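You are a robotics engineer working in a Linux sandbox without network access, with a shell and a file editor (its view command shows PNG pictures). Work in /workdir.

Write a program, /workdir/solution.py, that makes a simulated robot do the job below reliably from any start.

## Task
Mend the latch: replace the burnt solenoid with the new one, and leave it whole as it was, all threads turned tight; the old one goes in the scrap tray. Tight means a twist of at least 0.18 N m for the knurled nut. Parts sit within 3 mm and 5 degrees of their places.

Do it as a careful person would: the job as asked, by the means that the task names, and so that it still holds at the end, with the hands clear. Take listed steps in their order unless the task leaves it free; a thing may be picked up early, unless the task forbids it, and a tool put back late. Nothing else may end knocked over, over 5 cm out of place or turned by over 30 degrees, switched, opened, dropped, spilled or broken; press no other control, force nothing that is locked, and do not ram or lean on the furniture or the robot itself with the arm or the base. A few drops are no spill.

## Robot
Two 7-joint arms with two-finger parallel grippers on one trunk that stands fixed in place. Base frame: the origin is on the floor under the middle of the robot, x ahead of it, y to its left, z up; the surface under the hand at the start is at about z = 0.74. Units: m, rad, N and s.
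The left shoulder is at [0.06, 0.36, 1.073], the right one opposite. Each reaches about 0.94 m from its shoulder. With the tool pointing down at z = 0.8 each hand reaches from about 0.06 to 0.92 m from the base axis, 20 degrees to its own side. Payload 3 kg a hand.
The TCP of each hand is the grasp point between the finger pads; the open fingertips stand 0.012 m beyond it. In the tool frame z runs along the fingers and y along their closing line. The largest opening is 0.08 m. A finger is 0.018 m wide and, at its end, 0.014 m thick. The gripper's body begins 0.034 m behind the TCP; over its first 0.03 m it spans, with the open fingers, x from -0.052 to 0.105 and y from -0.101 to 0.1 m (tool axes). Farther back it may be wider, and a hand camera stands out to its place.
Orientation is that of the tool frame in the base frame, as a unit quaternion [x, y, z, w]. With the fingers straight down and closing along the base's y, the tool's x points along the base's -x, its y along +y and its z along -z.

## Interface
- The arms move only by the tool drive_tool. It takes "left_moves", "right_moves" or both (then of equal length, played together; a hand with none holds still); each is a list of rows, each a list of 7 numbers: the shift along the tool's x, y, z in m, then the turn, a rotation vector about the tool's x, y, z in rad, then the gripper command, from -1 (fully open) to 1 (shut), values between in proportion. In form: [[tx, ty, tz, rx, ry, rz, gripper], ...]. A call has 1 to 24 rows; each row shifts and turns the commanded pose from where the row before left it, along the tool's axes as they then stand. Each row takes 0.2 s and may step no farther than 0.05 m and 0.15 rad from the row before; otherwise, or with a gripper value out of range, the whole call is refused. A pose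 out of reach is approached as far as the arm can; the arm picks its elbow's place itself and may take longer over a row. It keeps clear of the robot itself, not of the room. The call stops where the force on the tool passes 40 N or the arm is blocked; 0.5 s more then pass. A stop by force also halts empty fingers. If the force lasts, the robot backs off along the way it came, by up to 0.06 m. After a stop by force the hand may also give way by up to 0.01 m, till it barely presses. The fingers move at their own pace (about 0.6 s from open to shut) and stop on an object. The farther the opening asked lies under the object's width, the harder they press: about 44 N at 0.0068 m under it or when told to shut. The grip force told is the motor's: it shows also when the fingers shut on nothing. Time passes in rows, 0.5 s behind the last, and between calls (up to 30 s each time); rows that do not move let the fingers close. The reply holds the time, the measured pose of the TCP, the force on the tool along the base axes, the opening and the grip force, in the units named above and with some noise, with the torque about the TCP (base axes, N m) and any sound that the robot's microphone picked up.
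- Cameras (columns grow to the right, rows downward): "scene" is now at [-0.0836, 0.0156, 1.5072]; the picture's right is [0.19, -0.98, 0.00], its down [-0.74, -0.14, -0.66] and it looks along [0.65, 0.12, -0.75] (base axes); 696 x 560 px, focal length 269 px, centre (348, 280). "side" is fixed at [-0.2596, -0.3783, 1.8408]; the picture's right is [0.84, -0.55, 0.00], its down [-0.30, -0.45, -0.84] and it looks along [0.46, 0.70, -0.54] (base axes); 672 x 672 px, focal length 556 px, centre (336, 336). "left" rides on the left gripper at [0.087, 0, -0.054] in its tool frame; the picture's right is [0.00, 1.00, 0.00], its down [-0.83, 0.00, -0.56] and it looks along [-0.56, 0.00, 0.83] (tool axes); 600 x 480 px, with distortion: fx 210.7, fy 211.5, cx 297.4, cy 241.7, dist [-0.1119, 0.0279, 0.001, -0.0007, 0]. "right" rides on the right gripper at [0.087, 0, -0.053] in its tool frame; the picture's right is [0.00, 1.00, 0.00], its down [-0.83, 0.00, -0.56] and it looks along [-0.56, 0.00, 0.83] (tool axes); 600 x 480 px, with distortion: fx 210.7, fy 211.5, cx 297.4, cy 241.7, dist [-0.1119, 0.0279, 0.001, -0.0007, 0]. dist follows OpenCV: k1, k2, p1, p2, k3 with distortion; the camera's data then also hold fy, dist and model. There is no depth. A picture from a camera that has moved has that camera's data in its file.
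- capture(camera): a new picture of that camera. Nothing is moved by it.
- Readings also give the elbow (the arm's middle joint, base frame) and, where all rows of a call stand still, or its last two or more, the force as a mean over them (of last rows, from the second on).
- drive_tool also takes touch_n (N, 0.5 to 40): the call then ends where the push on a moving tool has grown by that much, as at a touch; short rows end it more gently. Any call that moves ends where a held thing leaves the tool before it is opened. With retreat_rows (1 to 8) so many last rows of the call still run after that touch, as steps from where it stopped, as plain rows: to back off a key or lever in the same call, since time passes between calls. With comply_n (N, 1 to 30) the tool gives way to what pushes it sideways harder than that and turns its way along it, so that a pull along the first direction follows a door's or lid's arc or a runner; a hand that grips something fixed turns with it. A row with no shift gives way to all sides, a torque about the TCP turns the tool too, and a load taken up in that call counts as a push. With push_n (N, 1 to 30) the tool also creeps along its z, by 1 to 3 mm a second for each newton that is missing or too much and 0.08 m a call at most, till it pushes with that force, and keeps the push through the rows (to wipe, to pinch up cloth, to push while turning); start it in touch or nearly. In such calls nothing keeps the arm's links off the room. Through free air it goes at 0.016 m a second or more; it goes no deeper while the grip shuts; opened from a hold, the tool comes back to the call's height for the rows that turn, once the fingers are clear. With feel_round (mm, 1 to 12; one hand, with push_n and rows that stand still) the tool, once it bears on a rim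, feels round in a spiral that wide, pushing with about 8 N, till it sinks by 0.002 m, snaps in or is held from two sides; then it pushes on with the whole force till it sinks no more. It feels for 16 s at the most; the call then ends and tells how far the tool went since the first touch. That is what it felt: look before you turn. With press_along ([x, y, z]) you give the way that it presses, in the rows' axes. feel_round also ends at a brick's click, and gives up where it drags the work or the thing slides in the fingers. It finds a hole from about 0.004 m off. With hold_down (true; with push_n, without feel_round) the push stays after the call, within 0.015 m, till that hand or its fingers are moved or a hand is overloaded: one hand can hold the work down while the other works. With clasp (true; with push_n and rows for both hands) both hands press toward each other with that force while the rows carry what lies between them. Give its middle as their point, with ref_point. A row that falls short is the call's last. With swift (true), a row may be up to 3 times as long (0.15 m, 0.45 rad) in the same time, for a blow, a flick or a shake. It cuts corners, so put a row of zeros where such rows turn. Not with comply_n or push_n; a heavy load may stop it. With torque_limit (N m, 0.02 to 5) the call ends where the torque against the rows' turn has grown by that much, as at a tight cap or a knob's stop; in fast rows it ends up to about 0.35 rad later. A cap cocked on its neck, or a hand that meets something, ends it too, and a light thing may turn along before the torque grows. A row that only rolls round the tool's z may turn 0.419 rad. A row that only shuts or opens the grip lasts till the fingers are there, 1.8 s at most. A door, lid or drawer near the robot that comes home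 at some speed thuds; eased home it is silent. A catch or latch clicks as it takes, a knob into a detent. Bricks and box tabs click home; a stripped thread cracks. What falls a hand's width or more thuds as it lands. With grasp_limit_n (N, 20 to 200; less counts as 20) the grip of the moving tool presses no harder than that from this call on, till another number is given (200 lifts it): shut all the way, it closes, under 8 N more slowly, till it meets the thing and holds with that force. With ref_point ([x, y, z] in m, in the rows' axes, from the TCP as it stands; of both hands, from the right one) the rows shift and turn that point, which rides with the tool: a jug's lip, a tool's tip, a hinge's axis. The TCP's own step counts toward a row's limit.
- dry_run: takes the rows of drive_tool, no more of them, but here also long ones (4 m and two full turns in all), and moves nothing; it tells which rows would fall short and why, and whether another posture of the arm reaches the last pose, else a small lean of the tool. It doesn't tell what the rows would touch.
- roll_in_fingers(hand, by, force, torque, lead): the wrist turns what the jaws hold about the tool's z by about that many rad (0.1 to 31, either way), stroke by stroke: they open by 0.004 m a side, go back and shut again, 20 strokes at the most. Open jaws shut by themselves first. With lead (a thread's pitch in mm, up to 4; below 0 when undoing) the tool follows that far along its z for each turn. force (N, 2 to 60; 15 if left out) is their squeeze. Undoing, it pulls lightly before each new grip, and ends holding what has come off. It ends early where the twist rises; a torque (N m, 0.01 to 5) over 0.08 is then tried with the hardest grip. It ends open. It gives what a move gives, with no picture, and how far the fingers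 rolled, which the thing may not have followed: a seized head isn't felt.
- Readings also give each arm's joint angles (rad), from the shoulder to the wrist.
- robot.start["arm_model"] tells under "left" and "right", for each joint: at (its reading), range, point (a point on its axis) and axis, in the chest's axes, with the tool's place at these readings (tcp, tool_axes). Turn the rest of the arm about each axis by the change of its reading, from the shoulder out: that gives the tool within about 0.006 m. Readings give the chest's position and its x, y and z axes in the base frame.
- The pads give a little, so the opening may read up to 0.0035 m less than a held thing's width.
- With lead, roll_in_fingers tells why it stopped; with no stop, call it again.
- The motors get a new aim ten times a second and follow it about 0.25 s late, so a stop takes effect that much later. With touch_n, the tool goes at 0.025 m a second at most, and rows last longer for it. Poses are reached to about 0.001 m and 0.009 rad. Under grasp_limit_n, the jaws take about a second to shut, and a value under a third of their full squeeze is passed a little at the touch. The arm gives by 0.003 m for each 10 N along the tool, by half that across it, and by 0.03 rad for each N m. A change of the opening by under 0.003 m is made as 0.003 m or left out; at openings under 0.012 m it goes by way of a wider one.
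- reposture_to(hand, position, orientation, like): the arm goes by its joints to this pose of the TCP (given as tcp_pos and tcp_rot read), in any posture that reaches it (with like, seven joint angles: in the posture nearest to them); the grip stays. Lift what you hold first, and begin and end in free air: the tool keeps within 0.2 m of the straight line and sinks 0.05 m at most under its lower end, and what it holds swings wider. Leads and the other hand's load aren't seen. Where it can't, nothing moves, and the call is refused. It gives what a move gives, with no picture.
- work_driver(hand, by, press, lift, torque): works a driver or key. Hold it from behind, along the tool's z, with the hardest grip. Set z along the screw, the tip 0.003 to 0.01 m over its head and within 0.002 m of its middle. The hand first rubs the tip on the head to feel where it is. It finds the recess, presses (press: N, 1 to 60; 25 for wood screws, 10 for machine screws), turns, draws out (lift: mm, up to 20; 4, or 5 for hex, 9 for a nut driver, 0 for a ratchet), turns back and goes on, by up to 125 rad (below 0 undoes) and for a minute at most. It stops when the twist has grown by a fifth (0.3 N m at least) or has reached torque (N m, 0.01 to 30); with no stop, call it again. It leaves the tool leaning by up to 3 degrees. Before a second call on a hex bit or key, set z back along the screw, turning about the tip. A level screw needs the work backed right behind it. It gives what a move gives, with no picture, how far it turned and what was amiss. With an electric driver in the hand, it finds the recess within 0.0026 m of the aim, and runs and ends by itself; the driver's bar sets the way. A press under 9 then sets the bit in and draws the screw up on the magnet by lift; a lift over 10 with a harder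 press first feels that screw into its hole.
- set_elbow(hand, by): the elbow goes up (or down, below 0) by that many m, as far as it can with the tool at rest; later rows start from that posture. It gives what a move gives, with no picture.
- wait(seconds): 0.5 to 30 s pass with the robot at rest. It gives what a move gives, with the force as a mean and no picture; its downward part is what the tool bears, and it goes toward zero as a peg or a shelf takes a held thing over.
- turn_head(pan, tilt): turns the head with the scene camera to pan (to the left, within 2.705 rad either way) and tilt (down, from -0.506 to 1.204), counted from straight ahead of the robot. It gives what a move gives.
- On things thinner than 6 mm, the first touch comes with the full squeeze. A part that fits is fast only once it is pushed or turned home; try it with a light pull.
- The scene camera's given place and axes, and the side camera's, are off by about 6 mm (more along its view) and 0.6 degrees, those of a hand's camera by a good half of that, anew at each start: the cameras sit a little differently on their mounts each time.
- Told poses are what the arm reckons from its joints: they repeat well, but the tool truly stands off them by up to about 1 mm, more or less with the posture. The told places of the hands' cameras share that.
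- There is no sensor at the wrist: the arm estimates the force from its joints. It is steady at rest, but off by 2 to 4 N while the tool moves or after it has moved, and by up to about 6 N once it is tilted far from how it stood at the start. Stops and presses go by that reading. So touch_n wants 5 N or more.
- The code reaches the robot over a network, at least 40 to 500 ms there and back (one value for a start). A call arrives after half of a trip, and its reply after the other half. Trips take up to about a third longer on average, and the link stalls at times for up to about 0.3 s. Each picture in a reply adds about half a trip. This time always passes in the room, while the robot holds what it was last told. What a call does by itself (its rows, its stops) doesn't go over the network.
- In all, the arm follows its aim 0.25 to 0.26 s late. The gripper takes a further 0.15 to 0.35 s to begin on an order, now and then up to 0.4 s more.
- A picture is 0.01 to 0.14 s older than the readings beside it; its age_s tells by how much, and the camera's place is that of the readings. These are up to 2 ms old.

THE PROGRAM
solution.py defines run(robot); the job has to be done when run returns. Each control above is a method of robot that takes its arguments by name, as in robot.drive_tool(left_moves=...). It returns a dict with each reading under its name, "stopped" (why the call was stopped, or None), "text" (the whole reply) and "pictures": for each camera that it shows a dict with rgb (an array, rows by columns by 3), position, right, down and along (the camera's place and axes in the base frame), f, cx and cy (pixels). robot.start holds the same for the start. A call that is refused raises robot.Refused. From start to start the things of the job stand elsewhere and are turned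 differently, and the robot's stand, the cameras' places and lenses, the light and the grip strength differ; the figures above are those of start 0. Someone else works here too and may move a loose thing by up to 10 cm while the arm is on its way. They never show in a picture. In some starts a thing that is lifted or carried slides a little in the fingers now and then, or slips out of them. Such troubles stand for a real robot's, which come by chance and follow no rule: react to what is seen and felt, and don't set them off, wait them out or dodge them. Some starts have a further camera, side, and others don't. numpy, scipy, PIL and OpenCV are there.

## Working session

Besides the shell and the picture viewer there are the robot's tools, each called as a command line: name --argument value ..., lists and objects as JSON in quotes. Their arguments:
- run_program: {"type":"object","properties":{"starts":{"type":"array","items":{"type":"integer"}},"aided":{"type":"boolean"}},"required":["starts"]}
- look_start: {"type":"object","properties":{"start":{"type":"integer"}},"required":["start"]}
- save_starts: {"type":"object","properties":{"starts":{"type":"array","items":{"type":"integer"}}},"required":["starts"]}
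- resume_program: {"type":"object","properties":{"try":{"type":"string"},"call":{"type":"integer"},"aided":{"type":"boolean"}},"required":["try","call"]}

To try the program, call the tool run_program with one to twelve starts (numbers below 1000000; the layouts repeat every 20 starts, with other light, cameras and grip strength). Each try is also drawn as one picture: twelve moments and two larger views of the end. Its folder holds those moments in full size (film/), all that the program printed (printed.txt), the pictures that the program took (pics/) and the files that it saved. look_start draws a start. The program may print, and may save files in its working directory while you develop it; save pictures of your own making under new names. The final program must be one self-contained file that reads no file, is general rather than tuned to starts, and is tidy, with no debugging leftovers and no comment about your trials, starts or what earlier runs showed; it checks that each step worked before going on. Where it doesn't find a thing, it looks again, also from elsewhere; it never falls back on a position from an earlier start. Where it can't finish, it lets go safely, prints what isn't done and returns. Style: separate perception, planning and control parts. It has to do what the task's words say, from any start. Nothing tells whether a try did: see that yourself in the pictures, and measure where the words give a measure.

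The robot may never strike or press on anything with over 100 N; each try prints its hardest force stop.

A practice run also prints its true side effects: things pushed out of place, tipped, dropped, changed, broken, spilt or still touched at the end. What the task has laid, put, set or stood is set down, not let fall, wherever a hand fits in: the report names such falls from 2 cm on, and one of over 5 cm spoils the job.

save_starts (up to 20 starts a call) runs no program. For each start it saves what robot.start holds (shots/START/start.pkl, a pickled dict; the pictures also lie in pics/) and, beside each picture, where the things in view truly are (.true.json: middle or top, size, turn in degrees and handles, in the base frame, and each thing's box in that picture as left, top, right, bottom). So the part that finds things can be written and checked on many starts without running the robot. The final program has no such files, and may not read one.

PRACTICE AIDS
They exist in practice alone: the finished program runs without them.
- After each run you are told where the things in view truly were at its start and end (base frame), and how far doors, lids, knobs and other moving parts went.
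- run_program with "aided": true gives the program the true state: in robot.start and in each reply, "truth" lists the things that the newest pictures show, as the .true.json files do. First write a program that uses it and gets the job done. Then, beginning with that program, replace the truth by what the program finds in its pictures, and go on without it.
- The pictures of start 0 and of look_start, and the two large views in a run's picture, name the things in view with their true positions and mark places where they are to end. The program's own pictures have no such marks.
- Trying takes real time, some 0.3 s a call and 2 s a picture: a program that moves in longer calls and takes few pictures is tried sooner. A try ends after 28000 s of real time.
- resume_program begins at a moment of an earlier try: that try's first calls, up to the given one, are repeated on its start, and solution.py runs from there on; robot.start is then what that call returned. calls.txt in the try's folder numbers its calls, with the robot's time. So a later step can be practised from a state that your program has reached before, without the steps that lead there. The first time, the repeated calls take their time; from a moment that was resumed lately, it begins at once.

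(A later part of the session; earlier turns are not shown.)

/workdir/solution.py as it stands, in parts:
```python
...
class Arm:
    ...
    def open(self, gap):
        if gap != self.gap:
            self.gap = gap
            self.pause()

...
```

run_program --starts '[1012,1013,1014,1015,1016,1017,1018,1019,1020,1021]'

```text
start 1012: the program ran to its end; ended at 618 s after 284 calls; force stops 0; side effects: none; picture: runs/042_start1012/film.png
truly, at the start (base frame, m): solenoid middle [0.341, -0.153, 0.752], turned -22.0 degrees; latch cover middle [0.398, 0.001, 0.769], turned -90.0 degrees; knurled nut middle [0.398, 0.001, 0.793], turned -90.0 degrees; scrap tray top [0.473, 0.152, 0.744], turned -32.0 degrees; leaflet middle [0.765, -0.059, 0.873], turned -79.0 degrees; scrap tray middle [0.473, 0.152, 0.752], turned -32.0 degrees; orange t-shirt middle [0.397, -0.506, 0.763], its own corners (two of the hem, then the upper outer ends) [[0.308, -0.526, 0.742], [0.378, -0.585, 0.755], [0.452, -0.594, 0.751], [0.362, -0.405, 0.741]], the middle of its top edge [0.504, -0.539, 0.754], 24% lying open
truly, at the end (base frame, m): solenoid middle [0.398, -0.031, 0.765], turned -89.0 degrees; latch cover middle [0.398, 0.001, 0.769], turned -90.0 degrees; knurled nut middle [0.398, 0.001, 0.793], turned 125.0 degrees; burnt solenoid middle [0.473, 0.157, 0.756], turned -87.0 degrees; scrap tray top [0.474, 0.152, 0.744], turned -32.0 degrees; orange t-shirt middle [0.397, -0.506, 0.763], its own corners (two of the hem, then the upper outer ends) [[0.308, -0.526, 0.742], [0.378, -0.585, 0.755], [0.452, -0.594, 0.751], [0.362, -0.405, 0.741]], the middle of its top edge [0.504, -0.539, 0.754], 24% lying open; scrap tray middle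 [0.474, 0.152, 0.752], turned -32.0 degrees
The latch is mended, and the burnt solenoid lies in the scrap tray.

start 1013: the program ran to its end; ended at 587 s after 301 calls; force stops 0; side effects: none; picture: runs/042_start1013/film.png
truly, at the start (base frame, m): solenoid middle [0.462, -0.207, 0.752], turned 60.0 degrees; latch cover middle [0.498, 0.051, 0.769], turned -90.0 degrees; knurled nut middle [0.498, 0.051, 0.793], turned -90.0 degrees; scrap tray top [0.507, 0.24, 0.744], turned -4.0 degrees; scrap tray middle [0.507, 0.24, 0.752], turned -4.0 degrees; leaflet middle [0.841, 0.061, 0.873], turned -82.0 degrees; orange t-shirt middle [0.497, -0.456, 0.763], its own corners (two of the hem, then the upper outer ends) [[0.408, -0.476, 0.742], [0.478, -0.535, 0.755], [0.552, -0.544, 0.751], [0.462, -0.355, 0.741]], the middle of its top edge [0.604, -0.489, 0.754], 24% lying open
truly, at the end (base frame, m): solenoid middle [0.498, 0.019, 0.765], turned -90.0 degrees; latch cover middle [0.498, 0.051, 0.769], turned -90.0 degrees; knurled nut middle [0.498, 0.051, 0.793], turned 134.0 degrees; burnt solenoid middle [0.501, 0.248, 0.756], turned -59.0 degrees; scrap tray top [0.507, 0.24, 0.744], turned -4.0 degrees; orange t-shirt middle [0.497, -0.456, 0.763], its own corners (two of the hem, then the upper outer ends) [[0.408, -0.476, 0.742], [0.478, -0.535, 0.755], [0.552, -0.544, 0.751], [0.462, -0.355, 0.741]], the middle of its top edge [0.604, -0.489, 0.754], 24% lying open; scrap tray middle [0.507, 0.24, 0.752], turned -4.0 degrees
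The latch is mended, and the burnt solenoid lies in the scrap tray.

start 1014: the program ran to its end; ended at 731 s after 366 calls; force stops 0; side effects: none; picture: runs/042_start1014/film.png
truly, at the start (base frame, m): solenoid middle [0.624, 0.02, 0.752], turned 111.0 degrees; latch cover middle [0.548, -0.049, 0.769], turned -90.0 degrees; knurled nut middle [0.548, -0.049, 0.793], turned -90.0 degrees; scrap tray top [0.568, 0.135, 0.744], turned -20.0 degrees; scrap tray middle [0.568, 0.135, 0.752], turned -20.0 degrees; leaflet middle [0.829, -0.134, 0.873], turned -83.0 degrees; orange t-shirt middle [0.547, -0.556, 0.763], its own corners (two of the hem, then the upper outer ends) [[0.458, -0.576, 0.742], [0.528, -0.635, 0.755], [0.602, -0.644, 0.751], [0.512, -0.455, 0.741]], the middle of its top edge [0.654, -0.589, 0.754], 24% lying open
truly, at the end (base frame, m): solenoid middle [0.548, -0.082, 0.765], turned -90.0 degrees; latch cover middle [0.548, -0.049, 0.769], turned -90.0 degrees; knurled nut middle [0.548, -0.049, 0.793], turned 153.0 degrees; burnt solenoid middle [0.57, 0.138, 0.756], turned -145.0 degrees; scrap tray top [0.568, 0.135, 0.744], turned -20.0 degrees; orange t-shirt middle [0.547, -0.556, 0.763], its own corners (two of the hem, then the upper outer ends) [[0.458, -0.576, 0.742], [0.528, -0.635, 0.755], [0.602, -0.644, 0.751], [0.512, -0.455, 0.741]], the middle of its top edge [0.654, -0.589, 0.754], 24% lying open
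the left hand was stopped on its way (stopped in row 2 (left hand): the held thing left the tool; the commanded pose is now the measured one); trying again
the right hand was stopped on its way (stopped in row 8 (right hand): the held thing left the tool; the commanded pose is now the measured one); trying again
the right hand was stopped on its way (stopped in row 6 (right hand): the force on the tool changed by as much as was asked; the commanded pose now lies on the row's line, as far along as the tool got); trying again
The latch is mended, and the burnt solenoid lies in the scrap tray.

start 1015: the program ran to its end; ended at 572 s after 273 calls; force stops 0; side effects: none; picture: runs/042_start1015/film.png
truly, at the start (base frame, m): solenoid middle [0.602, -0.112, 0.752], turned -116.0 degrees; latch cover middle [0.448, -0.049, 0.769], turned -90.0 degrees; knurled nut middle [0.448, -0.049, 0.793], turned -90.0 degrees; scrap tray top [0.419, 0.121, 0.744], turned -31.0 degrees; scrap tray middle [0.419, 0.121, 0.752], turned -31.0 degrees; leaflet middle [0.792, -0.112, 0.873], turned -81.0 degrees; orange t-shirt middle [0.447, -0.556, 0.763], its own corners (two of the hem, then the upper outer ends) [[0.358, -0.576, 0.742], [0.428, -0.635, 0.755], [0.502, -0.644, 0.751], [0.412, -0.455, 0.741]], the middle of its top edge [0.554, -0.589, 0.754], 24% lying open
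truly, at the end (base frame, m): solenoid middle [0.448, -0.081, 0.765], turned -90.0 degrees; latch cover middle [0.448, -0.049, 0.769], turned -90.0 degrees; knurled nut middle [0.448, -0.049, 0.793], turned 127.0 degrees; burnt solenoid middle [0.419, 0.127, 0.756], turned -86.0 degrees; scrap tray top [0.419, 0.121, 0.744], turned -31.0 degrees; orange t-shirt middle [0.447, -0.556, 0.763], its own corners (two of the hem, then the upper outer ends) [[0.358, -0.576, 0.742], [0.428, -0.635, 0.755], [0.502, -0.644, 0.751], [0.412, -0.455, 0.741]], the middle of its top edge [0.554, -0.589, 0.754], 24% lying open; scrap tray middle [0.419, 0.121, 0.752], turned -31.0 degrees
the new solenoid has been moved; trying again
The latch is mended, and the burnt solenoid lies in the scrap tray.

start 1016: the program ran to its end; ended at 551 s after 280 calls; force stops 0; side effects: none; picture: runs/042_start1016/film.png
truly, at the start (base frame, m): solenoid middle [0.443, -0.136, 0.752], turned 105.0 degrees; latch cover middle [0.448, 0.001, 0.769], turned -90.0 degrees; knurled nut middle [0.448, 0.001, 0.793], turned -90.0 degrees; scrap tray top [0.408, 0.146, 0.744], turned -2.0 degrees; scrap tray middle [0.408, 0.146, 0.752], turned -2.0 degrees; orange t-shirt middle [0.447, -0.506, 0.763], its own corners (two of the hem, then the upper outer ends) [[0.358, -0.526, 0.742], [0.428, -0.585, 0.755], [0.502, -0.594, 0.751], [0.412, -0.405, 0.741]], the middle of its top edge [0.554, -0.539, 0.754], 24% lying open; leaflet middle [0.766, 0.011, 0.873], turned -82.0 degrees
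truly, at the end (base frame, m): solenoid middle [0.448, -0.031, 0.765], turned -90.0 degrees; latch cover middle [0.448, 0.001, 0.769], turned -90.0 degrees; knurled nut middle [0.448, 0.001, 0.793], turned 152.0 degrees; burnt solenoid middle [0.402, 0.153, 0.756], turned -58.0 degrees; scrap tray top [0.408, 0.146, 0.744], turned -2.0 degrees; orange t-shirt middle [0.447, -0.506, 0.763], its own corners (two of the hem, then the upper outer ends) [[0.358, -0.526, 0.742], [0.428, -0.585, 0.755], [0.502, -0.594, 0.751], [0.412, -0.405, 0.741]], the middle of its top edge [0.554, -0.539, 0.754], 24% lying open; scrap tray middle [0.408, 0.146, 0.752], turned -2.0 degrees
The latch is mended, and the burnt solenoid lies in the scrap tray.

start 1017: the program ran to its end; ended at 578 s after 281 calls; force stops 0; side effects: none; picture: runs/042_start1017/film.png
truly, at the start (base frame, m): solenoid middle [0.36, 0.056, 0.752], turned -108.0 degrees; latch cover middle [0.448, 0.051, 0.769], turned -90.0 degrees; knurled nut middle [0.448, 0.051, 0.793], turned -90.0 degrees; scrap tray top [0.5, 0.201, 0.744], turned -19.0 degrees; scrap tray middle [0.5, 0.201, 0.752], turned -19.0 degrees; leaflet middle [0.784, -0.059, 0.873], turned -74.0 degrees; orange t-shirt middle [0.447, -0.456, 0.763], its own corners (two of the hem, then the upper outer ends) [[0.358, -0.476, 0.742], [0.428, -0.535, 0.755], [0.502, -0.544, 0.751], [0.412, -0.355, 0.741]], the middle of its top edge [0.554, -0.489, 0.754], 24% lying open
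truly, at the end (base frame, m): solenoid middle [0.448, 0.019, 0.765], turned -90.0 degrees; latch cover middle [0.448, 0.051, 0.769], turned -90.0 degrees; knurled nut middle [0.448, 0.051, 0.793], turned 134.0 degrees; burnt solenoid middle [0.496, 0.206, 0.756], turned -75.0 degrees; scrap tray top [0.5, 0.201, 0.744], turned -19.0 degrees; orange t-shirt middle [0.447, -0.456, 0.763], its own corners (two of the hem, then the upper outer ends) [[0.358, -0.476, 0.742], [0.428, -0.535, 0.755], [0.502, -0.544, 0.751], [0.412, -0.355, 0.741]], the middle of its top edge [0.554, -0.489, 0.754], 24% lying open; scrap tray middle [0.5, 0.201, 0.752], turned -19.0 degrees
The latch is mended, and the burnt solenoid lies in the scrap tray.

start 1018: the program ran to its end; ended at 518 s after 263 calls; force stops 0; side effects: none; picture: runs/042_start1018/film.png
truly, at the start (base frame, m): solenoid middle [0.542, 0.041, 0.752], turned -81.0 degrees; latch cover middle [0.448, 0.001, 0.769], turned -90.0 degrees; knurled nut middle [0.448, 0.001, 0.793], turned -90.0 degrees; scrap tray top [0.413, 0.155, 0.744], turned 13.0 degrees; scrap tray middle [0.413, 0.155, 0.752], turned 13.0 degrees; leaflet middle [0.722, -0.031, 0.873], turned -104.0 degrees
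truly, at the end (base frame, m): solenoid middle [0.448, -0.031, 0.765], turned -90.0 degrees; latch cover middle [0.448, 0.002, 0.769], turned -90.0 degrees; knurled nut middle [0.448, 0.001, 0.793], turned 139.0 degrees; burnt solenoid middle [0.406, 0.155, 0.756], turned -41.0 degrees; scrap tray top [0.413, 0.155, 0.744], turned 13.0 degrees; orange t-shirt middle [0.447, -0.506, 0.763], its own corners (two of the hem, then the upper outer ends) [[0.358, -0.526, 0.742], [0.428, -0.585, 0.755], [0.502, -0.594, 0.751], [0.412, -0.405, 0.741]], the middle of its top edge [0.554, -0.539, 0.754], 24% lying open; scrap tray middle [0.413, 0.155, 0.752], turned 13.0 degrees
The latch is mended, and the burnt solenoid lies in the scrap tray.

start 1019: the program ran to its end; ended at 594 s after 264 calls; force stops 0; side effects: none; picture: runs/042_start1019/film.png
truly, at the start (base frame, m): solenoid middle [0.335, -0.211, 0.752], turned 121.0 degrees; latch cover middle [0.398, 0.051, 0.769], turned -90.0 degrees; knurled nut middle [0.398, 0.051, 0.793], turned -90.0 degrees; scrap tray top [0.327, 0.202, 0.744], turned -7.0 degrees; leaflet middle [0.744, 0.063, 0.873], turned -75.0 degrees; scrap tray middle [0.327, 0.202, 0.752], turned -7.0 degrees; orange t-shirt middle [0.397, -0.456, 0.763], its own corners (two of the hem, then the upper outer ends) [[0.308, -0.476, 0.742], [0.378, -0.535, 0.755], [0.452, -0.544, 0.751], [0.362, -0.355, 0.741]], the middle of its top edge [0.504, -0.489, 0.754], 24% lying open
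truly, at the end (base frame, m): solenoid middle [0.398, 0.019, 0.765], turned -89.0 degrees; latch cover middle [0.398, 0.052, 0.769], turned -90.0 degrees; knurled nut middle [0.398, 0.051, 0.793], turned 137.0 degrees; burnt solenoid middle [0.326, 0.204, 0.756], turned -62.0 degrees; scrap tray top [0.327, 0.202, 0.744], turned -7.0 degrees; orange t-shirt middle [0.397, -0.456, 0.763], its own corners (two of the hem, then the upper outer ends) [[0.308, -0.476, 0.742], [0.378, -0.535, 0.755], [0.452, -0.544, 0.751], [0.362, -0.355, 0.741]], the middle of its top edge [0.504, -0.489, 0.754], 24% lying open; scrap tray middle [0.327, 0.202, 0.752], turned -7.0 degrees
The latch is mended, and the burnt solenoid lies in the scrap tray.

start 1020: the program ran to its end; ended at 488 s after 262 calls; force stops 0; side effects: none; picture: runs/042_start1020/film.png
truly, at the start (base frame, m): solenoid middle [0.657, 0.021, 0.752], turned -125.0 degrees; latch cover middle [0.548, 0.051, 0.769], turned -90.0 degrees; knurled nut middle [0.548, 0.051, 0.793], turned -90.0 degrees; scrap tray top [0.577, 0.231, 0.744], turned -4.0 degrees; scrap tray middle [0.577, 0.231, 0.752], turned -4.0 degrees; orange t-shirt middle [0.547, -0.456, 0.763], its own corners (two of the hem, then the upper outer ends) [[0.458, -0.476, 0.742], [0.528, -0.535, 0.755], [0.602, -0.544, 0.751], [0.512, -0.355, 0.741]], the middle of its top edge [0.654, -0.489, 0.754], 24% lying open
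truly, at the end (base frame, m): solenoid middle [0.548, 0.019, 0.765], turned -90.0 degrees; latch cover middle [0.548, 0.051, 0.769], turned -90.0 degrees; knurled nut middle [0.548, 0.051, 0.793], turned 124.0 degrees; burnt solenoid middle [0.574, 0.238, 0.756], turned -59.0 degrees; scrap tray top [0.577, 0.231, 0.744], turned -4.0 degrees; orange t-shirt middle [0.547, -0.456, 0.763], its own corners (two of the hem, then the upper outer ends) [[0.458, -0.476, 0.742], [0.528, -0.535, 0.755], [0.602, -0.544, 0.751], [0.512, -0.355, 0.741]], the middle of its top edge [0.654, -0.489, 0.754], 24% lying open; scrap tray middle [0.577, 0.231, 0.752], turned -4.0 degrees
The latch is mended, and the burnt solenoid lies in the scrap tray.

start 1021: the program ran to its end; ended at 978 s after 470 calls; force stops 1, the hardest at 40 N; side effects: none; picture: runs/042_start1021/film.png
truly, at the start (base frame, m): solenoid middle [0.485, -0.136, 0.752], turned 149.0 degrees; latch cover middle [0.398, -0.099, 0.769], turned -90.0 degrees; knurled nut middle [0.398, -0.099, 0.793], turned -90.0 degrees; scrap tray top [0.302, -0.103, 0.744], turned -80.0 degrees; orange t-shirt middle [0.397, -0.606, 0.763], its own corners (two of the hem, then the upper outer ends) [[0.308, -0.626, 0.742], [0.378, -0.685, 0.755], [0.452, -0.694, 0.751], [0.362, -0.505, 0.741]], the middle of its top edge [0.504, -0.639, 0.754], 24% lying open; scrap tray middle [0.302, -0.103, 0.752], turned -80.0 degrees; leaflet middle [0.755, -0.195, 0.873], turned -102.0 degrees
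truly, at the end (base frame, m): solenoid middle [0.398, -0.131, 0.765], turned -90.0 degrees; latch cover middle [0.398, -0.099, 0.769], turned -90.0 degrees; knurled nut middle [0.398, -0.099, 0.793], turned 144.0 degrees; burnt solenoid middle [0.309, -0.105, 0.756], turned -134.0 degrees; scrap tray top [0.3, -0.103, 0.744], turned -80.0 degrees; orange t-shirt middle [0.397, -0.606, 0.763], its own corners (two of the hem, then the upper outer ends) [[0.308, -0.626, 0.742], [0.378, -0.685, 0.755], [0.452, -0.694, 0.751], [0.362, -0.505, 0.741]], the middle of its top edge [0.504, -0.639, 0.754], 24% lying open
the right hand was stopped on its way (stopped in row 3 (right hand): the held thing left the tool; the commanded pose is now the measured one); trying again
the right hand was stopped on its way (stopped in row 5 (right hand): the held thing left the tool; the commanded pose is now the measured one); trying again
the fingers did not close on the burnt solenoid; trying again
the right hand was stopped on its way (stopped in row 4 (right hand): the held thing left the tool; the commanded pose is now the measured one); trying again
the right hand was stopped on its way (stopped in row 8 (right hand): the held thing left the tool; the commanded pose is now the measured one); trying again
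the right hand was stopped on its way (stopped in row 14 (right hand): the held thing left the tool; the commanded pose is now the measured one); trying again
the right hand was stopped on its way (stopped in row 2 (right hand): the held thing left the tool; the commanded pose is now the measured one); trying again
The latch is mended, and the burnt solenoid lies in the scrap tray.
```

```bash
cd /workdir && md5sum solution.py tmp/final_b.py && wc -l solution.py && ls runs | tail -15 && ls runs/042_start1021 && cat runs/042_start1021/printed.txt && grep -n -i -E "stop|force|left the tool" runs/042_start1021/calls.txt | head -40
```

```text
3c046a1696ccbbb72695047432f3c059  solution.py
3c046a1696ccbbb72695047432f3c059  tmp/final_b.py
1905 solution.py
041_start164
041_start165
041_start166
041_start168
041_start171
042_start1012
042_start1013
042_start1014
042_start1015
042_start1016
042_start1017
042_start1018
042_start1019
042_start1020
042_start1021
calls.txt
film
film.png
pics
printed.txt
solution.py
the right hand was stopped on its way (stopped in row 3 (right hand): the held thing left the tool; the commanded pose is now the measured one); trying again
the right hand was stopped on its way (stopped in row 5 (right hand): the held thing left the tool; the commanded pose is now the measured one); trying again
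the fingers did not close on the burnt solenoid; trying again
the right hand was stopped on its way (stopped in row 4 (right hand): the held thing left the tool; the commanded pose is now the measured one); trying again
the right hand was stopped on its way (stopped in row 8 (right hand): the held thing left the tool; the commanded pose is now the measured one); trying again
the right hand was stopped on its way (stopped in row 14 (right hand): the held thing left the tool; the commanded pose is now the measured one); trying again
the right hand was stopped on its way (stopped in row 2 (right hand): the held thing left the tool; the commanded pose is now the measured one); trying again
The latch is mended, and the burnt solenoid lies in the scrap tray.
```

View /workdir/runs/042_start1021/film.png

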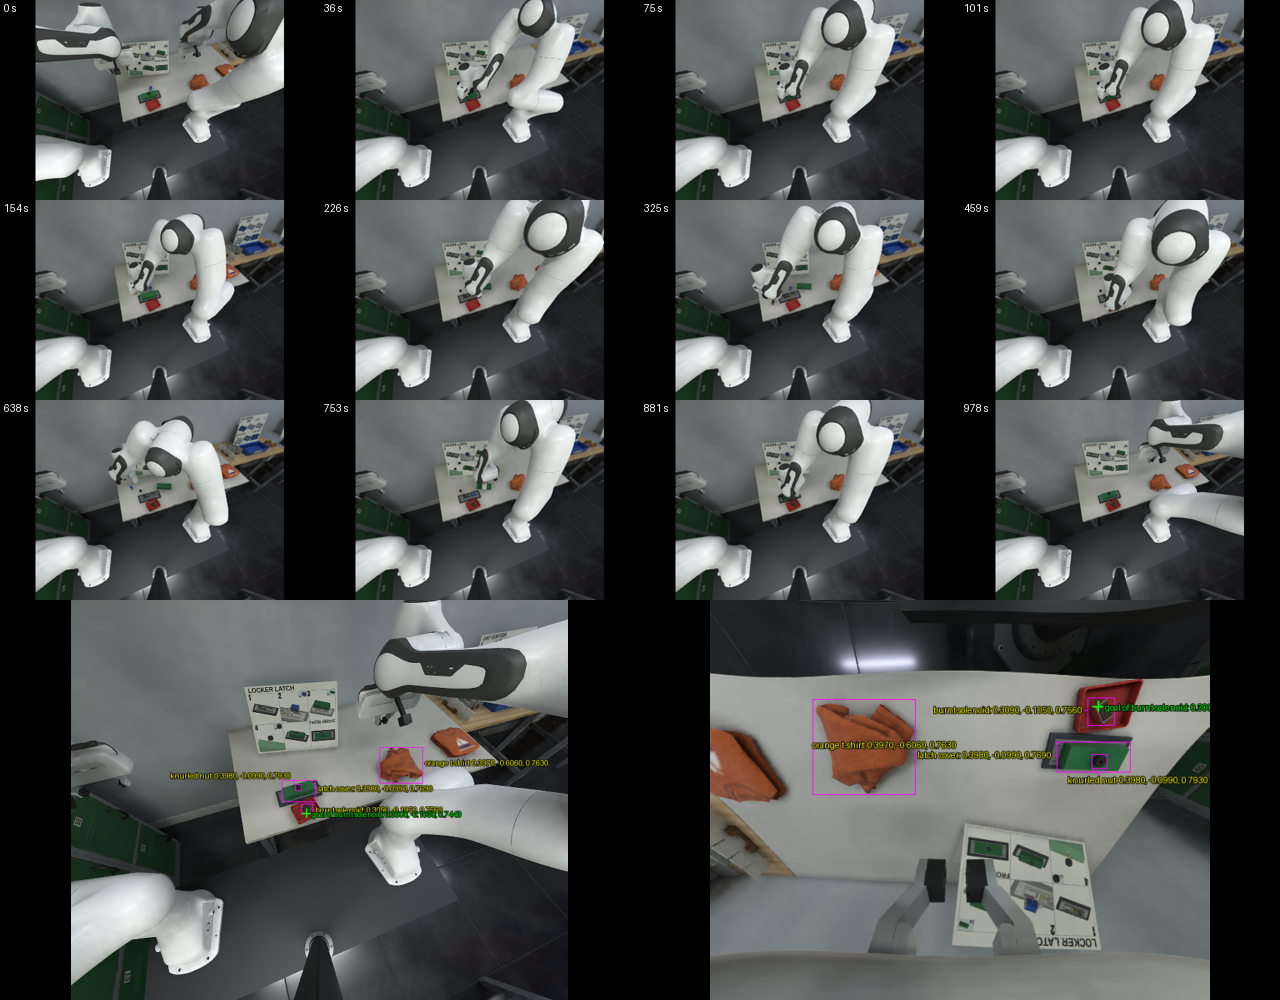

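run_program --starts '[1022,1023,1024,1025,1026,1027,1028,1029,1030,1031]'

```text
start 1022: the program ran to its end; ended at 535 s after 290 calls; force stops 0; side effects: none; picture: runs/043_start1022/film.png
truly, at the start (base frame, m): solenoid middle [0.468, -0.105, 0.752], turned 164.0 degrees; latch cover middle [0.398, 0.051, 0.769], turned -90.0 degrees; knurled nut middle [0.398, 0.051, 0.793], turned -90.0 degrees; scrap tray top [0.377, 0.203, 0.744], turned 14.0 degrees; leaflet middle [0.678, -0.055, 0.873], turned -71.0 degrees; scrap tray middle [0.377, 0.203, 0.752], turned 14.0 degrees
truly, at the end (base frame, m): solenoid middle [0.398, 0.019, 0.765], turned -90.0 degrees; latch cover middle [0.398, 0.052, 0.769], turned -90.0 degrees; knurled nut middle [0.398, 0.051, 0.793], turned 135.0 degrees; burnt solenoid middle [0.372, 0.208, 0.756], turned -42.0 degrees; scrap tray top [0.377, 0.203, 0.744], turned 14.0 degrees; orange t-shirt middle [0.397, -0.456, 0.763], its own corners (two of the hem, then the upper outer ends) [[0.308, -0.476, 0.742], [0.378, -0.535, 0.755], [0.452, -0.544, 0.751], [0.362, -0.355, 0.741]], the middle of its top edge [0.504, -0.489, 0.754], 24% lying open; scrap tray middle [0.377, 0.203, 0.752], turned 14.0 degrees
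The latch is mended, and the burnt solenoid lies in the scrap tray.

start 1023: the program ran to its end; ended at 557 s after 303 calls; force stops 0; side effects: none; picture: runs/043_start1023/film.png
truly, at the start (base frame, m): solenoid middle [0.387, -0.186, 0.752], turned 102.0 degrees; latch cover middle [0.398, 0.051, 0.769], turned -90.0 degrees; knurled nut middle [0.398, 0.051, 0.793], turned -90.0 degrees; scrap tray top [0.522, 0.1, 0.744], turned 23.0 degrees; orange t-shirt middle [0.397, -0.456, 0.763], its own corners (two of the hem, then the upper outer ends) [[0.308, -0.476, 0.742], [0.378, -0.535, 0.755], [0.452, -0.544, 0.751], [0.362, -0.355, 0.741]], the middle of its top edge [0.504, -0.489, 0.754], 24% lying open; scrap tray middle [0.522, 0.1, 0.752], turned 23.0 degrees; leaflet middle [0.804, 0.018, 0.873], turned -95.0 degrees
truly, at the end (base frame, m): solenoid middle [0.398, 0.019, 0.765], turned -90.0 degrees; latch cover middle [0.398, 0.052, 0.769], turned -90.0 degrees; knurled nut middle [0.398, 0.051, 0.793], turned 170.0 degrees; burnt solenoid middle [0.526, 0.109, 0.756], turned -103.0 degrees; scrap tray top [0.522, 0.1, 0.744], turned 23.0 degrees; orange t-shirt middle [0.397, -0.456, 0.763], its own corners (two of the hem, then the upper outer ends) [[0.308, -0.476, 0.742], [0.378, -0.535, 0.755], [0.452, -0.544, 0.751], [0.362, -0.355, 0.741]], the middle of its top edge [0.504, -0.489, 0.754], 24% lying open
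the cover has been moved; trying again
The latch is mended, and the burnt solenoid lies in the scrap tray.

start 1024: the program ran to its end; ended at 532 s after 275 calls; force stops 0; side effects: none; picture: runs/043_start1024/film.png
truly, at the start (base frame, m): solenoid middle [0.595, -0.216, 0.752], turned -165.0 degrees; latch cover middle [0.498, 0.001, 0.769], turned -90.0 degrees; knurled nut middle [0.498, 0.001, 0.793], turned -90.0 degrees; scrap tray top [0.508, 0.159, 0.744], turned -6.0 degrees; scrap tray middle [0.508, 0.159, 0.752], turned -6.0 degrees; leaflet middle [0.774, 0.021, 0.873], turned -80.0 degrees
truly, at the end (base frame, m): solenoid middle [0.498, -0.031, 0.765], turned -90.0 degrees; latch cover middle [0.498, 0.001, 0.769], turned -90.0 degrees; knurled nut middle [0.498, 0.001, 0.793], turned 126.0 degrees; burnt solenoid middle [0.505, 0.164, 0.756], turned -62.0 degrees; scrap tray top [0.508, 0.159, 0.744], turned -6.0 degrees; orange t-shirt middle [0.497, -0.506, 0.763], its own corners (two of the hem, then the upper outer ends) [[0.408, -0.526, 0.742], [0.478, -0.585, 0.755], [0.552, -0.594, 0.751], [0.462, -0.405, 0.741]], the middle of its top edge [0.604, -0.539, 0.754], 24% lying open; scrap tray middle [0.508, 0.159, 0.752], turned -6.0 degrees
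The latch is mended, and the burnt solenoid lies in the scrap tray.

start 1025: the program ran to its end; ended at 497 s after 273 calls; force stops 0; side effects: none; picture: runs/043_start1025/film.png
truly, at the start (base frame, m): solenoid middle [0.408, -0.209, 0.752], turned 124.0 degrees; latch cover middle [0.398, -0.049, 0.769], turned -90.0 degrees; knurled nut middle [0.398, -0.049, 0.793], turned -90.0 degrees; scrap tray top [0.429, 0.112, 0.744], turned 18.0 degrees; leaflet middle [0.77, -0.1, 0.873], turned -74.0 degrees; orange t-shirt middle [0.397, -0.556, 0.763], its own corners (two of the hem, then the upper outer ends) [[0.308, -0.576, 0.742], [0.378, -0.635, 0.755], [0.452, -0.644, 0.751], [0.362, -0.455, 0.741]], the middle of its top edge [0.504, -0.589, 0.754], 24% lying open; scrap tray middle [0.429, 0.112, 0.752], turned 18.0 degrees
truly, at the end (base frame, m): latch cover middle [0.398, -0.049, 0.769], turned -90.0 degrees; knurled nut middle [0.398, -0.049, 0.793], turned 132.0 degrees; burnt solenoid middle [0.423, 0.116, 0.756], turned -37.0 degrees; scrap tray top [0.429, 0.112, 0.744], turned 18.0 degrees; orange t-shirt middle [0.397, -0.556, 0.763], its own corners (two of the hem, then the upper outer ends) [[0.308, -0.576, 0.742], [0.378, -0.635, 0.755], [0.452, -0.644, 0.751], [0.362, -0.455, 0.741]], the middle of its top edge [0.504, -0.589, 0.754], 24% lying open; scrap tray middle [0.429, 0.112, 0.752], turned 18.0 degrees
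The latch is mended, and the burnt solenoid lies in the scrap tray.

start 1026: the program ran to its end; ended at 574 s after 299 calls; force stops 0; side effects: none; picture: runs/043_start1026/film.png
truly, at the start (base frame, m): solenoid middle [0.374, -0.065, 0.752], turned -28.0 degrees; latch cover middle [0.448, -0.049, 0.769], turned -90.0 degrees; knurled nut middle [0.448, -0.049, 0.793], turned -90.0 degrees; scrap tray top [0.434, 0.143, 0.744], turned -14.0 degrees; scrap tray middle [0.434, 0.143, 0.752], turned -14.0 degrees; leaflet middle [0.848, -0.118, 0.873], turned -98.0 degrees
truly, at the end (base frame, m): solenoid middle [0.448, -0.081, 0.765], turned -90.0 degrees; latch cover middle [0.448, -0.049, 0.769], turned -90.0 degrees; knurled nut middle [0.448, -0.049, 0.793], turned 143.0 degrees; burnt solenoid middle [0.433, 0.148, 0.756], turned -70.0 degrees; scrap tray top [0.434, 0.143, 0.744], turned -14.0 degrees; orange t-shirt middle [0.447, -0.556, 0.763], its own corners (two of the hem, then the upper outer ends) [[0.358, -0.576, 0.742], [0.428, -0.635, 0.755], [0.502, -0.644, 0.751], [0.412, -0.455, 0.741]], the middle of its top edge [0.554, -0.589, 0.754], 24% lying open; scrap tray middle [0.434, 0.143, 0.752], turned -14.0 degrees
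the right hand was stopped on its way (stopped in row 4 (right hand): the held thing left the tool; the commanded pose is now the measured one); trying again
The latch is mended, and the burnt solenoid lies in the scrap tray.

start 1027: the program ran to its end; ended at 778 s after 324 calls; force stops 0; side effects: none; picture: runs/043_start1027/film.png
truly, at the start (base frame, m): solenoid middle [0.598, -0.005, 0.752], turned -117.0 degrees; latch cover middle [0.498, 0.101, 0.769], turned -90.0 degrees; knurled nut middle [0.498, 0.101, 0.793], turned -90.0 degrees; scrap tray top [0.532, 0.273, 0.744], turned 1.0 degrees; scrap tray middle [0.532, 0.273, 0.752], turned 1.0 degrees; leaflet middle [0.839, 0.02, 0.873], turned -79.0 degrees
truly, at the end (base frame, m): solenoid middle [0.498, 0.069, 0.765], turned -90.0 degrees; latch cover middle [0.498, 0.101, 0.769], turned -90.0 degrees; knurled nut middle [0.498, 0.101, 0.793], turned 132.0 degrees; burnt solenoid middle [0.528, 0.278, 0.756], turned -54.0 degrees; scrap tray top [0.532, 0.273, 0.744], turned 1.0 degrees; orange t-shirt middle [0.497, -0.406, 0.763], its own corners (two of the hem, then the upper outer ends) [[0.408, -0.426, 0.742], [0.478, -0.485, 0.755], [0.552, -0.494, 0.751], [0.462, -0.305, 0.741]], the middle of its top edge [0.604, -0.439, 0.754], 24% lying open; scrap tray middle [0.532, 0.273, 0.752], turned 1.0 degrees
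the left hand was stopped on its way (stopped in row 6 (left hand): the held thing left the tool; the commanded pose is now the measured one); trying again
the cover has been moved; trying again
The latch is mended, and the burnt solenoid lies in the scrap tray.

start 1028: the program ran to its end; ended at 619 s after 312 calls; force stops 0; side effects: none; picture: runs/043_start1028/film.png
truly, at the start (base frame, m): solenoid middle [0.38, -0.258, 0.752], turned 87.0 degrees; latch cover middle [0.398, -0.049, 0.769], turned -90.0 degrees; knurled nut middle [0.398, -0.049, 0.793], turned -90.0 degrees; scrap tray top [0.403, 0.142, 0.744], turned 5.0 degrees; scrap tray middle [0.403, 0.142, 0.752], turned 5.0 degrees; leaflet middle [0.749, -0.074, 0.873], turned -73.0 degrees; orange t-shirt middle [0.397, -0.556, 0.763], its own corners (two of the hem, then the upper outer ends) [[0.308, -0.576, 0.742], [0.378, -0.635, 0.755], [0.452, -0.644, 0.751], [0.362, -0.455, 0.741]], the middle of its top edge [0.504, -0.589, 0.754], 24% lying open
truly, at the end (base frame, m): solenoid middle [0.398, -0.081, 0.765], turned -90.0 degrees; latch cover middle [0.398, -0.049, 0.769], turned -90.0 degrees; knurled nut middle [0.398, -0.049, 0.793], turned 139.0 degrees; burnt solenoid middle [0.403, 0.149, 0.756], turned -50.0 degrees; scrap tray top [0.403, 0.142, 0.744], turned 5.0 degrees; orange t-shirt middle [0.397, -0.556, 0.763], its own corners (two of the hem, then the upper outer ends) [[0.308, -0.576, 0.742], [0.378, -0.635, 0.755], [0.452, -0.644, 0.751], [0.362, -0.455, 0.741]], the middle of its top edge [0.504, -0.589, 0.754], 24% lying open; scrap tray middle [0.403, 0.142, 0.752], turned 5.0 degrees
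The latch is mended, and the burnt solenoid lies in the scrap tray.

start 1029: the program ran to its end; ended at 658 s after 306 calls; force stops 0; side effects: none; picture: runs/043_start1029/film.png
truly, at the start (base frame, m): solenoid middle [0.578, 0.033, 0.752], turned 26.0 degrees; latch cover middle [0.498, 0.001, 0.769], turned -90.0 degrees; knurled nut middle [0.498, 0.001, 0.793], turned -90.0 degrees; scrap tray top [0.477, 0.168, 0.744], turned -14.0 degrees; scrap tray middle [0.477, 0.168, 0.752], turned -14.0 degrees; leaflet middle [0.781, -0.051, 0.873], turned -106.0 degrees; orange t-shirt middle [0.497, -0.506, 0.763], its own corners (two of the hem, then the upper outer ends) [[0.408, -0.526, 0.742], [0.478, -0.585, 0.755], [0.552, -0.594, 0.751], [0.462, -0.405, 0.741]], the middle of its top edge [0.604, -0.539, 0.754], 24% lying open
truly, at the end (base frame, m): solenoid middle [0.498, -0.031, 0.765], turned -91.0 degrees; latch cover middle [0.498, 0.001, 0.769], turned -90.0 degrees; knurled nut middle [0.498, 0.001, 0.793], turned 123.0 degrees; burnt solenoid middle [0.476, 0.171, 0.756], turned -69.0 degrees; scrap tray top [0.477, 0.168, 0.744], turned -14.0 degrees; orange t-shirt middle [0.497, -0.506, 0.763], its own corners (two of the hem, then the upper outer ends) [[0.408, -0.526, 0.742], [0.478, -0.585, 0.755], [0.552, -0.594, 0.751], [0.462, -0.405, 0.741]], the middle of its top edge [0.604, -0.539, 0.754], 24% lying open; scrap tray middle [0.477, 0.168, 0.752], turned -14.0 degrees
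the new solenoid has been moved; trying again
the nut has been moved; trying again
The latch is mended, and the burnt solenoid lies in the scrap tray.

start 1030: the program ran to its end; ended at 558 s after 302 calls; force stops 0; side effects: none; picture: runs/043_start1030/film.png
truly, at the start (base frame, m): solenoid middle [0.489, -0.016, 0.752], turned 37.0 degrees; latch cover middle [0.398, 0.001, 0.769], turned -90.0 degrees; knurled nut middle [0.398, 0.001, 0.793], turned -90.0 degrees; scrap tray top [0.415, 0.189, 0.744], turned -13.0 degrees; leaflet middle [0.747, -0.114, 0.873], turned -82.0 degrees; scrap tray middle [0.415, 0.189, 0.752], turned -13.0 degrees
truly, at the end (base frame, m): solenoid middle [0.398, -0.031, 0.765], turned -91.0 degrees; latch cover middle [0.398, 0.001, 0.769], turned -90.0 degrees; knurled nut middle [0.398, 0.001, 0.793], turned 164.0 degrees; burnt solenoid middle [0.412, 0.196, 0.756], turned -69.0 degrees; scrap tray top [0.415, 0.189, 0.744], turned -13.0 degrees; orange t-shirt middle [0.397, -0.506, 0.763], its own corners (two of the hem, then the upper outer ends) [[0.308, -0.526, 0.742], [0.378, -0.585, 0.755], [0.452, -0.594, 0.751], [0.362, -0.405, 0.741]], the middle of its top edge [0.504, -0.539, 0.754], 24% lying open; scrap tray middle [0.415, 0.189, 0.752], turned -13.0 degrees
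the new solenoid has tipped in the fingers; trying again
The latch is mended, and the burnt solenoid lies in the scrap tray.

start 1031: the program ran to its end; ended at 597 s after 263 calls; force stops 0; side effects: none; picture: runs/043_start1031/film.png
truly, at the start (base frame, m): solenoid middle [0.33, -0.002, 0.752], turned 58.0 degrees; latch cover middle [0.398, 0.001, 0.769], turned -90.0 degrees; knurled nut middle [0.398, 0.001, 0.793], turned -90.0 degrees; scrap tray top [0.343, 0.176, 0.744], turned -32.0 degrees; leaflet middle [0.667, -0.016, 0.873], turned -74.0 degrees; scrap tray middle [0.343, 0.176, 0.752], turned -32.0 degrees
truly, at the end (base frame, m): solenoid middle [0.398, -0.031, 0.765], turned -90.0 degrees; latch cover middle [0.398, 0.001, 0.769], turned -90.0 degrees; knurled nut middle [0.398, 0.001, 0.793], turned 132.0 degrees; burnt solenoid middle [0.342, 0.181, 0.756], turned -87.0 degrees; scrap tray top [0.343, 0.176, 0.744], turned -32.0 degrees; orange t-shirt middle [0.397, -0.506, 0.763], its own corners (two of the hem, then the upper outer ends) [[0.308, -0.526, 0.742], [0.378, -0.585, 0.755], [0.452, -0.594, 0.751], [0.362, -0.405, 0.741]], the middle of its top edge [0.504, -0.539, 0.754], 24% lying open; scrap tray middle [0.343, 0.176, 0.752], turned -32.0 degrees
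The latch is mended, and the burnt solenoid lies in the scrap tray.
```

```bash
cd /workdir && ls runs/043_start1025/pics | grep png | tr '\n' ' ' && echo && ls runs/043_start1025/film && cut -c1-150 runs/043_start1025/calls.txt | sed -n 140,275p
```

```text
000_left.png 000_right.png 000_scene.png 000_side.png 002_scene.png 004_right.png 006_right.png 009_right.png 011_right.png 106_right.png 113_left.png 117_left.png 119_left.png 130_left.png 138_left.png 142_right.png 144_right.png 146_right.png 149_right.png 154_right.png 161_right.png 174_right.png 176_right.png 178_right.png 180_right.png 183_right.png 185_right.png 187_right.png 189_right.png 191_right.png 199_right.png 208_right.png 210_right.png 212_right.png 214_right.png 217_right.png 219_right.png 221_right.png 223_right.png 227_right.png 235_right.png 
00_0s.png
01_27s.png
02_50s.png
03_77s.png
04_103s.png
05_133s.png
06_165s.png
07_216s.png
08_269s.png
09_339s.png
10_422s.png
11_497s.png
140 268.8 s drive_tool
141 269.8 s drive_tool
142 270.9 s drive_tool
143 275.1 s drive_tool
144 275.2 s capture
145 276.9 s drive_tool
146 276.9 s capture
147 278.6 s drive_tool
148 278.6 s capture
149 280.3 s drive_tool
150 280.4 s capture
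151 284.5 s drive_tool
152 284.6 s capture
153 286.2 s drive_tool
154 286.3 s capture
155 287.9 s drive_tool
156 288.0 s capture
157 289.6 s drive_tool
158 289.7 s capture
159 298.0 s drive_tool
160 298.1 s capture
161 299.3 s drive_tool
162 300.2 s drive_tool
163 303.6 s drive_tool
164 305.5 s drive_tool
165 306.5 s drive_tool
166 314.4 s drive_tool
167 314.5 s capture
168 315.9 s drive_tool
169 316.9 s drive_tool
170 317.8 s drive_tool
171 321.9 s drive_tool
172 323.1 s drive_tool
173 324.1 s drive_tool
174 328.3 s drive_tool
175 328.4 s capture
176 330.0 s drive_tool
177 330.1 s capture
178 331.7 s drive_tool
179 331.8 s capture
180 333.4 s drive_tool
181 333.5 s capture
182 339.2 s drive_tool
183 339.3 s capture
184 340.9 s drive_tool
185 341.0 s capture
186 342.6 s drive_tool
187 342.7 s capture
188 344.3 s drive_tool
189 344.4 s capture
190 346.1 s set_elbow
191 351.0 s drive_tool
192 352.2 s drive_tool
193 352.2 s capture
194 353.4 s drive_tool
195 354.3 s drive_tool
196 356.9 s drive_tool
197 358.6 s drive_tool
198 359.6 s drive_tool
199 365.3 s drive_tool
200 365.4 s capture
201 366.7 s drive_tool
202 367.6 s drive_tool
203 368.6 s drive_tool
204 370.5 s drive_tool
205 371.2 s drive_tool
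206 376.6 s drive_tool
207 377.6 s drive_tool
208 378.4 s drive_tool
209 379.4 s drive_tool
210 382.5 s drive_tool
211 384.1 s drive_tool
212 387.1 s drive_tool
213 388.3 s drive_tool
214 391.4 s drive_tool
215 393.0 s drive_tool
216 395.6 s drive_tool
217 396.4 s drive_tool
218 397.5 s drive_tool
219 398.5 s drive_tool
220 400.2 s drive_tool
221 404.8 s drive_tool
222 405.9 s drive_tool
223 408.3 s drive_tool
224 409.7 s drive_tool
225 412.7 s drive_tool
226 413.9 s drive_tool
227 417.0 s drive_tool
228 418.4 s drive_tool
229 421.6 s drive_tool
230 422.7 s drive_tool
231 425.9 s drive_tool
232 427.3 s drive_tool
233 430.2 s drive_tool
234 431.4 s drive_tool
235 434.6 s drive_tool
236 436.2 s drive_tool
237 439.2 s drive_tool
238 440.3 s drive_tool
239 443.5 s drive_tool
240 444.9 s drive_tool
241 446.7 s drive_tool
242 447.4 s drive_tool
243 448.6 s drive_tool
244 449.8 s drive_tool
245 451.5 s drive_tool
246 456.1 s drive_tool
247 457.2 s drive_tool
248 459.6 s drive_tool
249 461.0 s drive_tool
250 464.0 s drive_tool
251 465.1 s drive_tool
252 468.3 s drive_tool
253 469.9 s drive_tool
254 470.9 s drive_tool
255 471.6 s drive_tool
256 473.0 s drive_tool
257 474.8 s drive_tool
258 476.5 s drive_tool
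259 477.4 s drive_tool
260 478.1 s drive_tool
261 479.3 s drive_tool
262 480.3 s drive_tool
263 481.5 s drive_tool
264 482.4 s drive_tool
265 483.2 s drive_tool
266 484.4 s drive_tool
267 485.3 s drive_tool
268 486.7 s drive_tool
269 487.5 s drive_tool
270 490.4 s drive_tool
271 491.1 s drive_tool
272 495.1 s drive_tool
273 496.5 s reposture_to
```

View /workdir/runs/043_start1025/film.png

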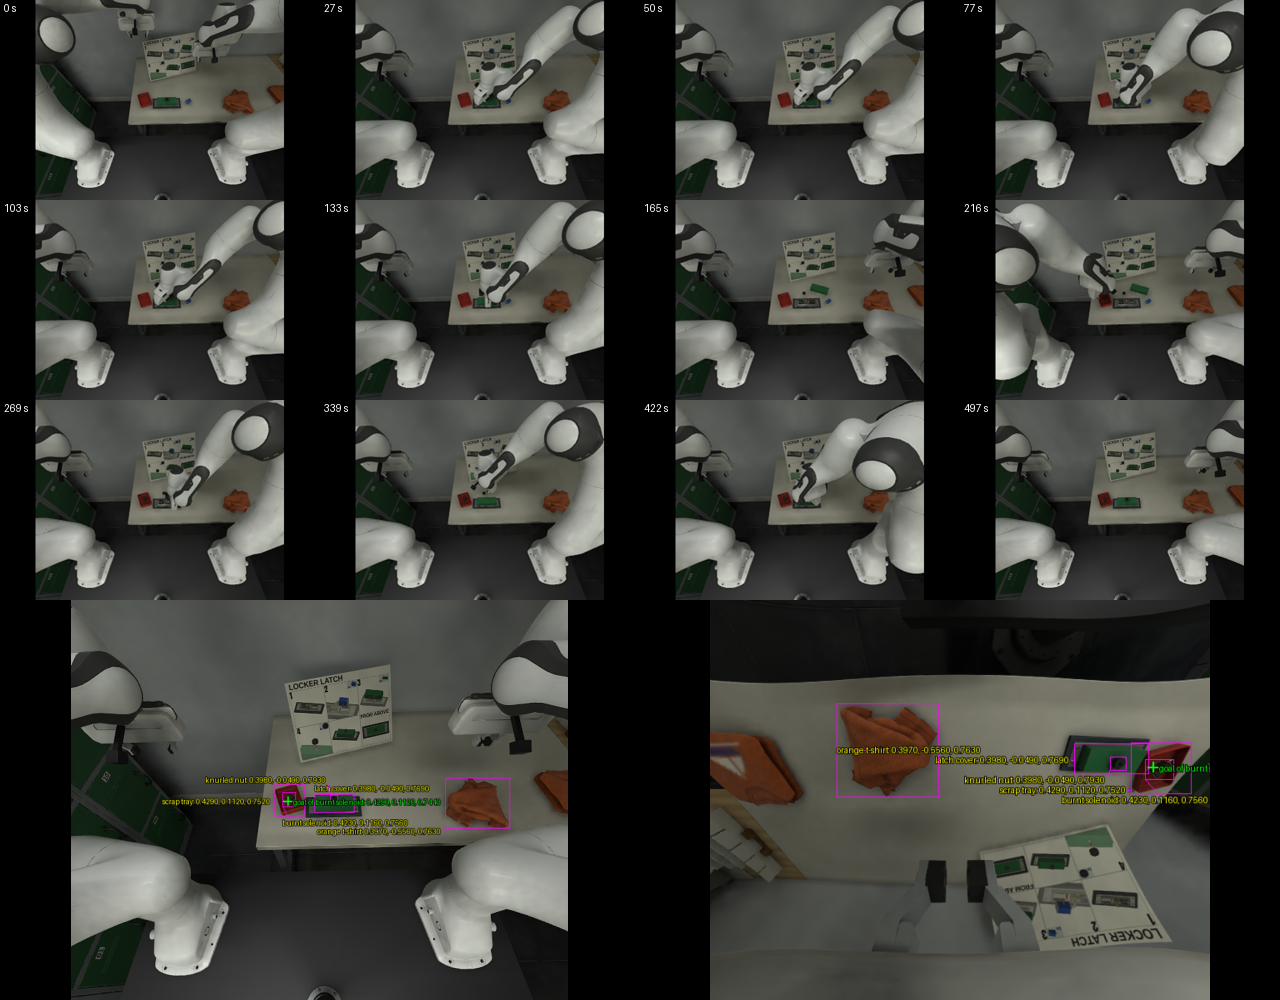

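```bash
cd /workdir && python3 -c "
from PIL import Image, ImageDraw
names=['176','178','180','183']
out=Image.new('RGB',(1200,960))
for i,n in enumerate(names):
    im=Image.open(f'runs/043_start1025/pics/{n}_right.png').convert('RGB').point(lambda v:min(255,int(v*1.6)))
    ImageDraw.Draw(im).text((5,5),n,fill=(255,255,0))
    out.paste(im,((i%2)*600,(i//2)*480))
out.save('tmp/check_1025.png')
"; md5sum solution.py runs/043_start1025/solution.py runs/042_start1012/solution.py; grep -n -E "open\(|pickle|truth|np\.load|imread|imwrite" solution.py
```

```text
3c046a1696ccbbb72695047432f3c059  solution.py
3c046a1696ccbbb72695047432f3c059  runs/043_start1025/solution.py
3c046a1696ccbbb72695047432f3c059  runs/042_start1012/solution.py
1276:    def open(self, gap):
1303:        self.open(gap)
1549:        arm.open(WIDEST)
1701:        arm.open(grasp.gap)
1775:        arm.open(grasp.gap)
1804:        arm.open(NUT.jaw_gap)
1890:                arm.open(min(max(arm.gap, arm.opening + 0.012), WIDEST))
```

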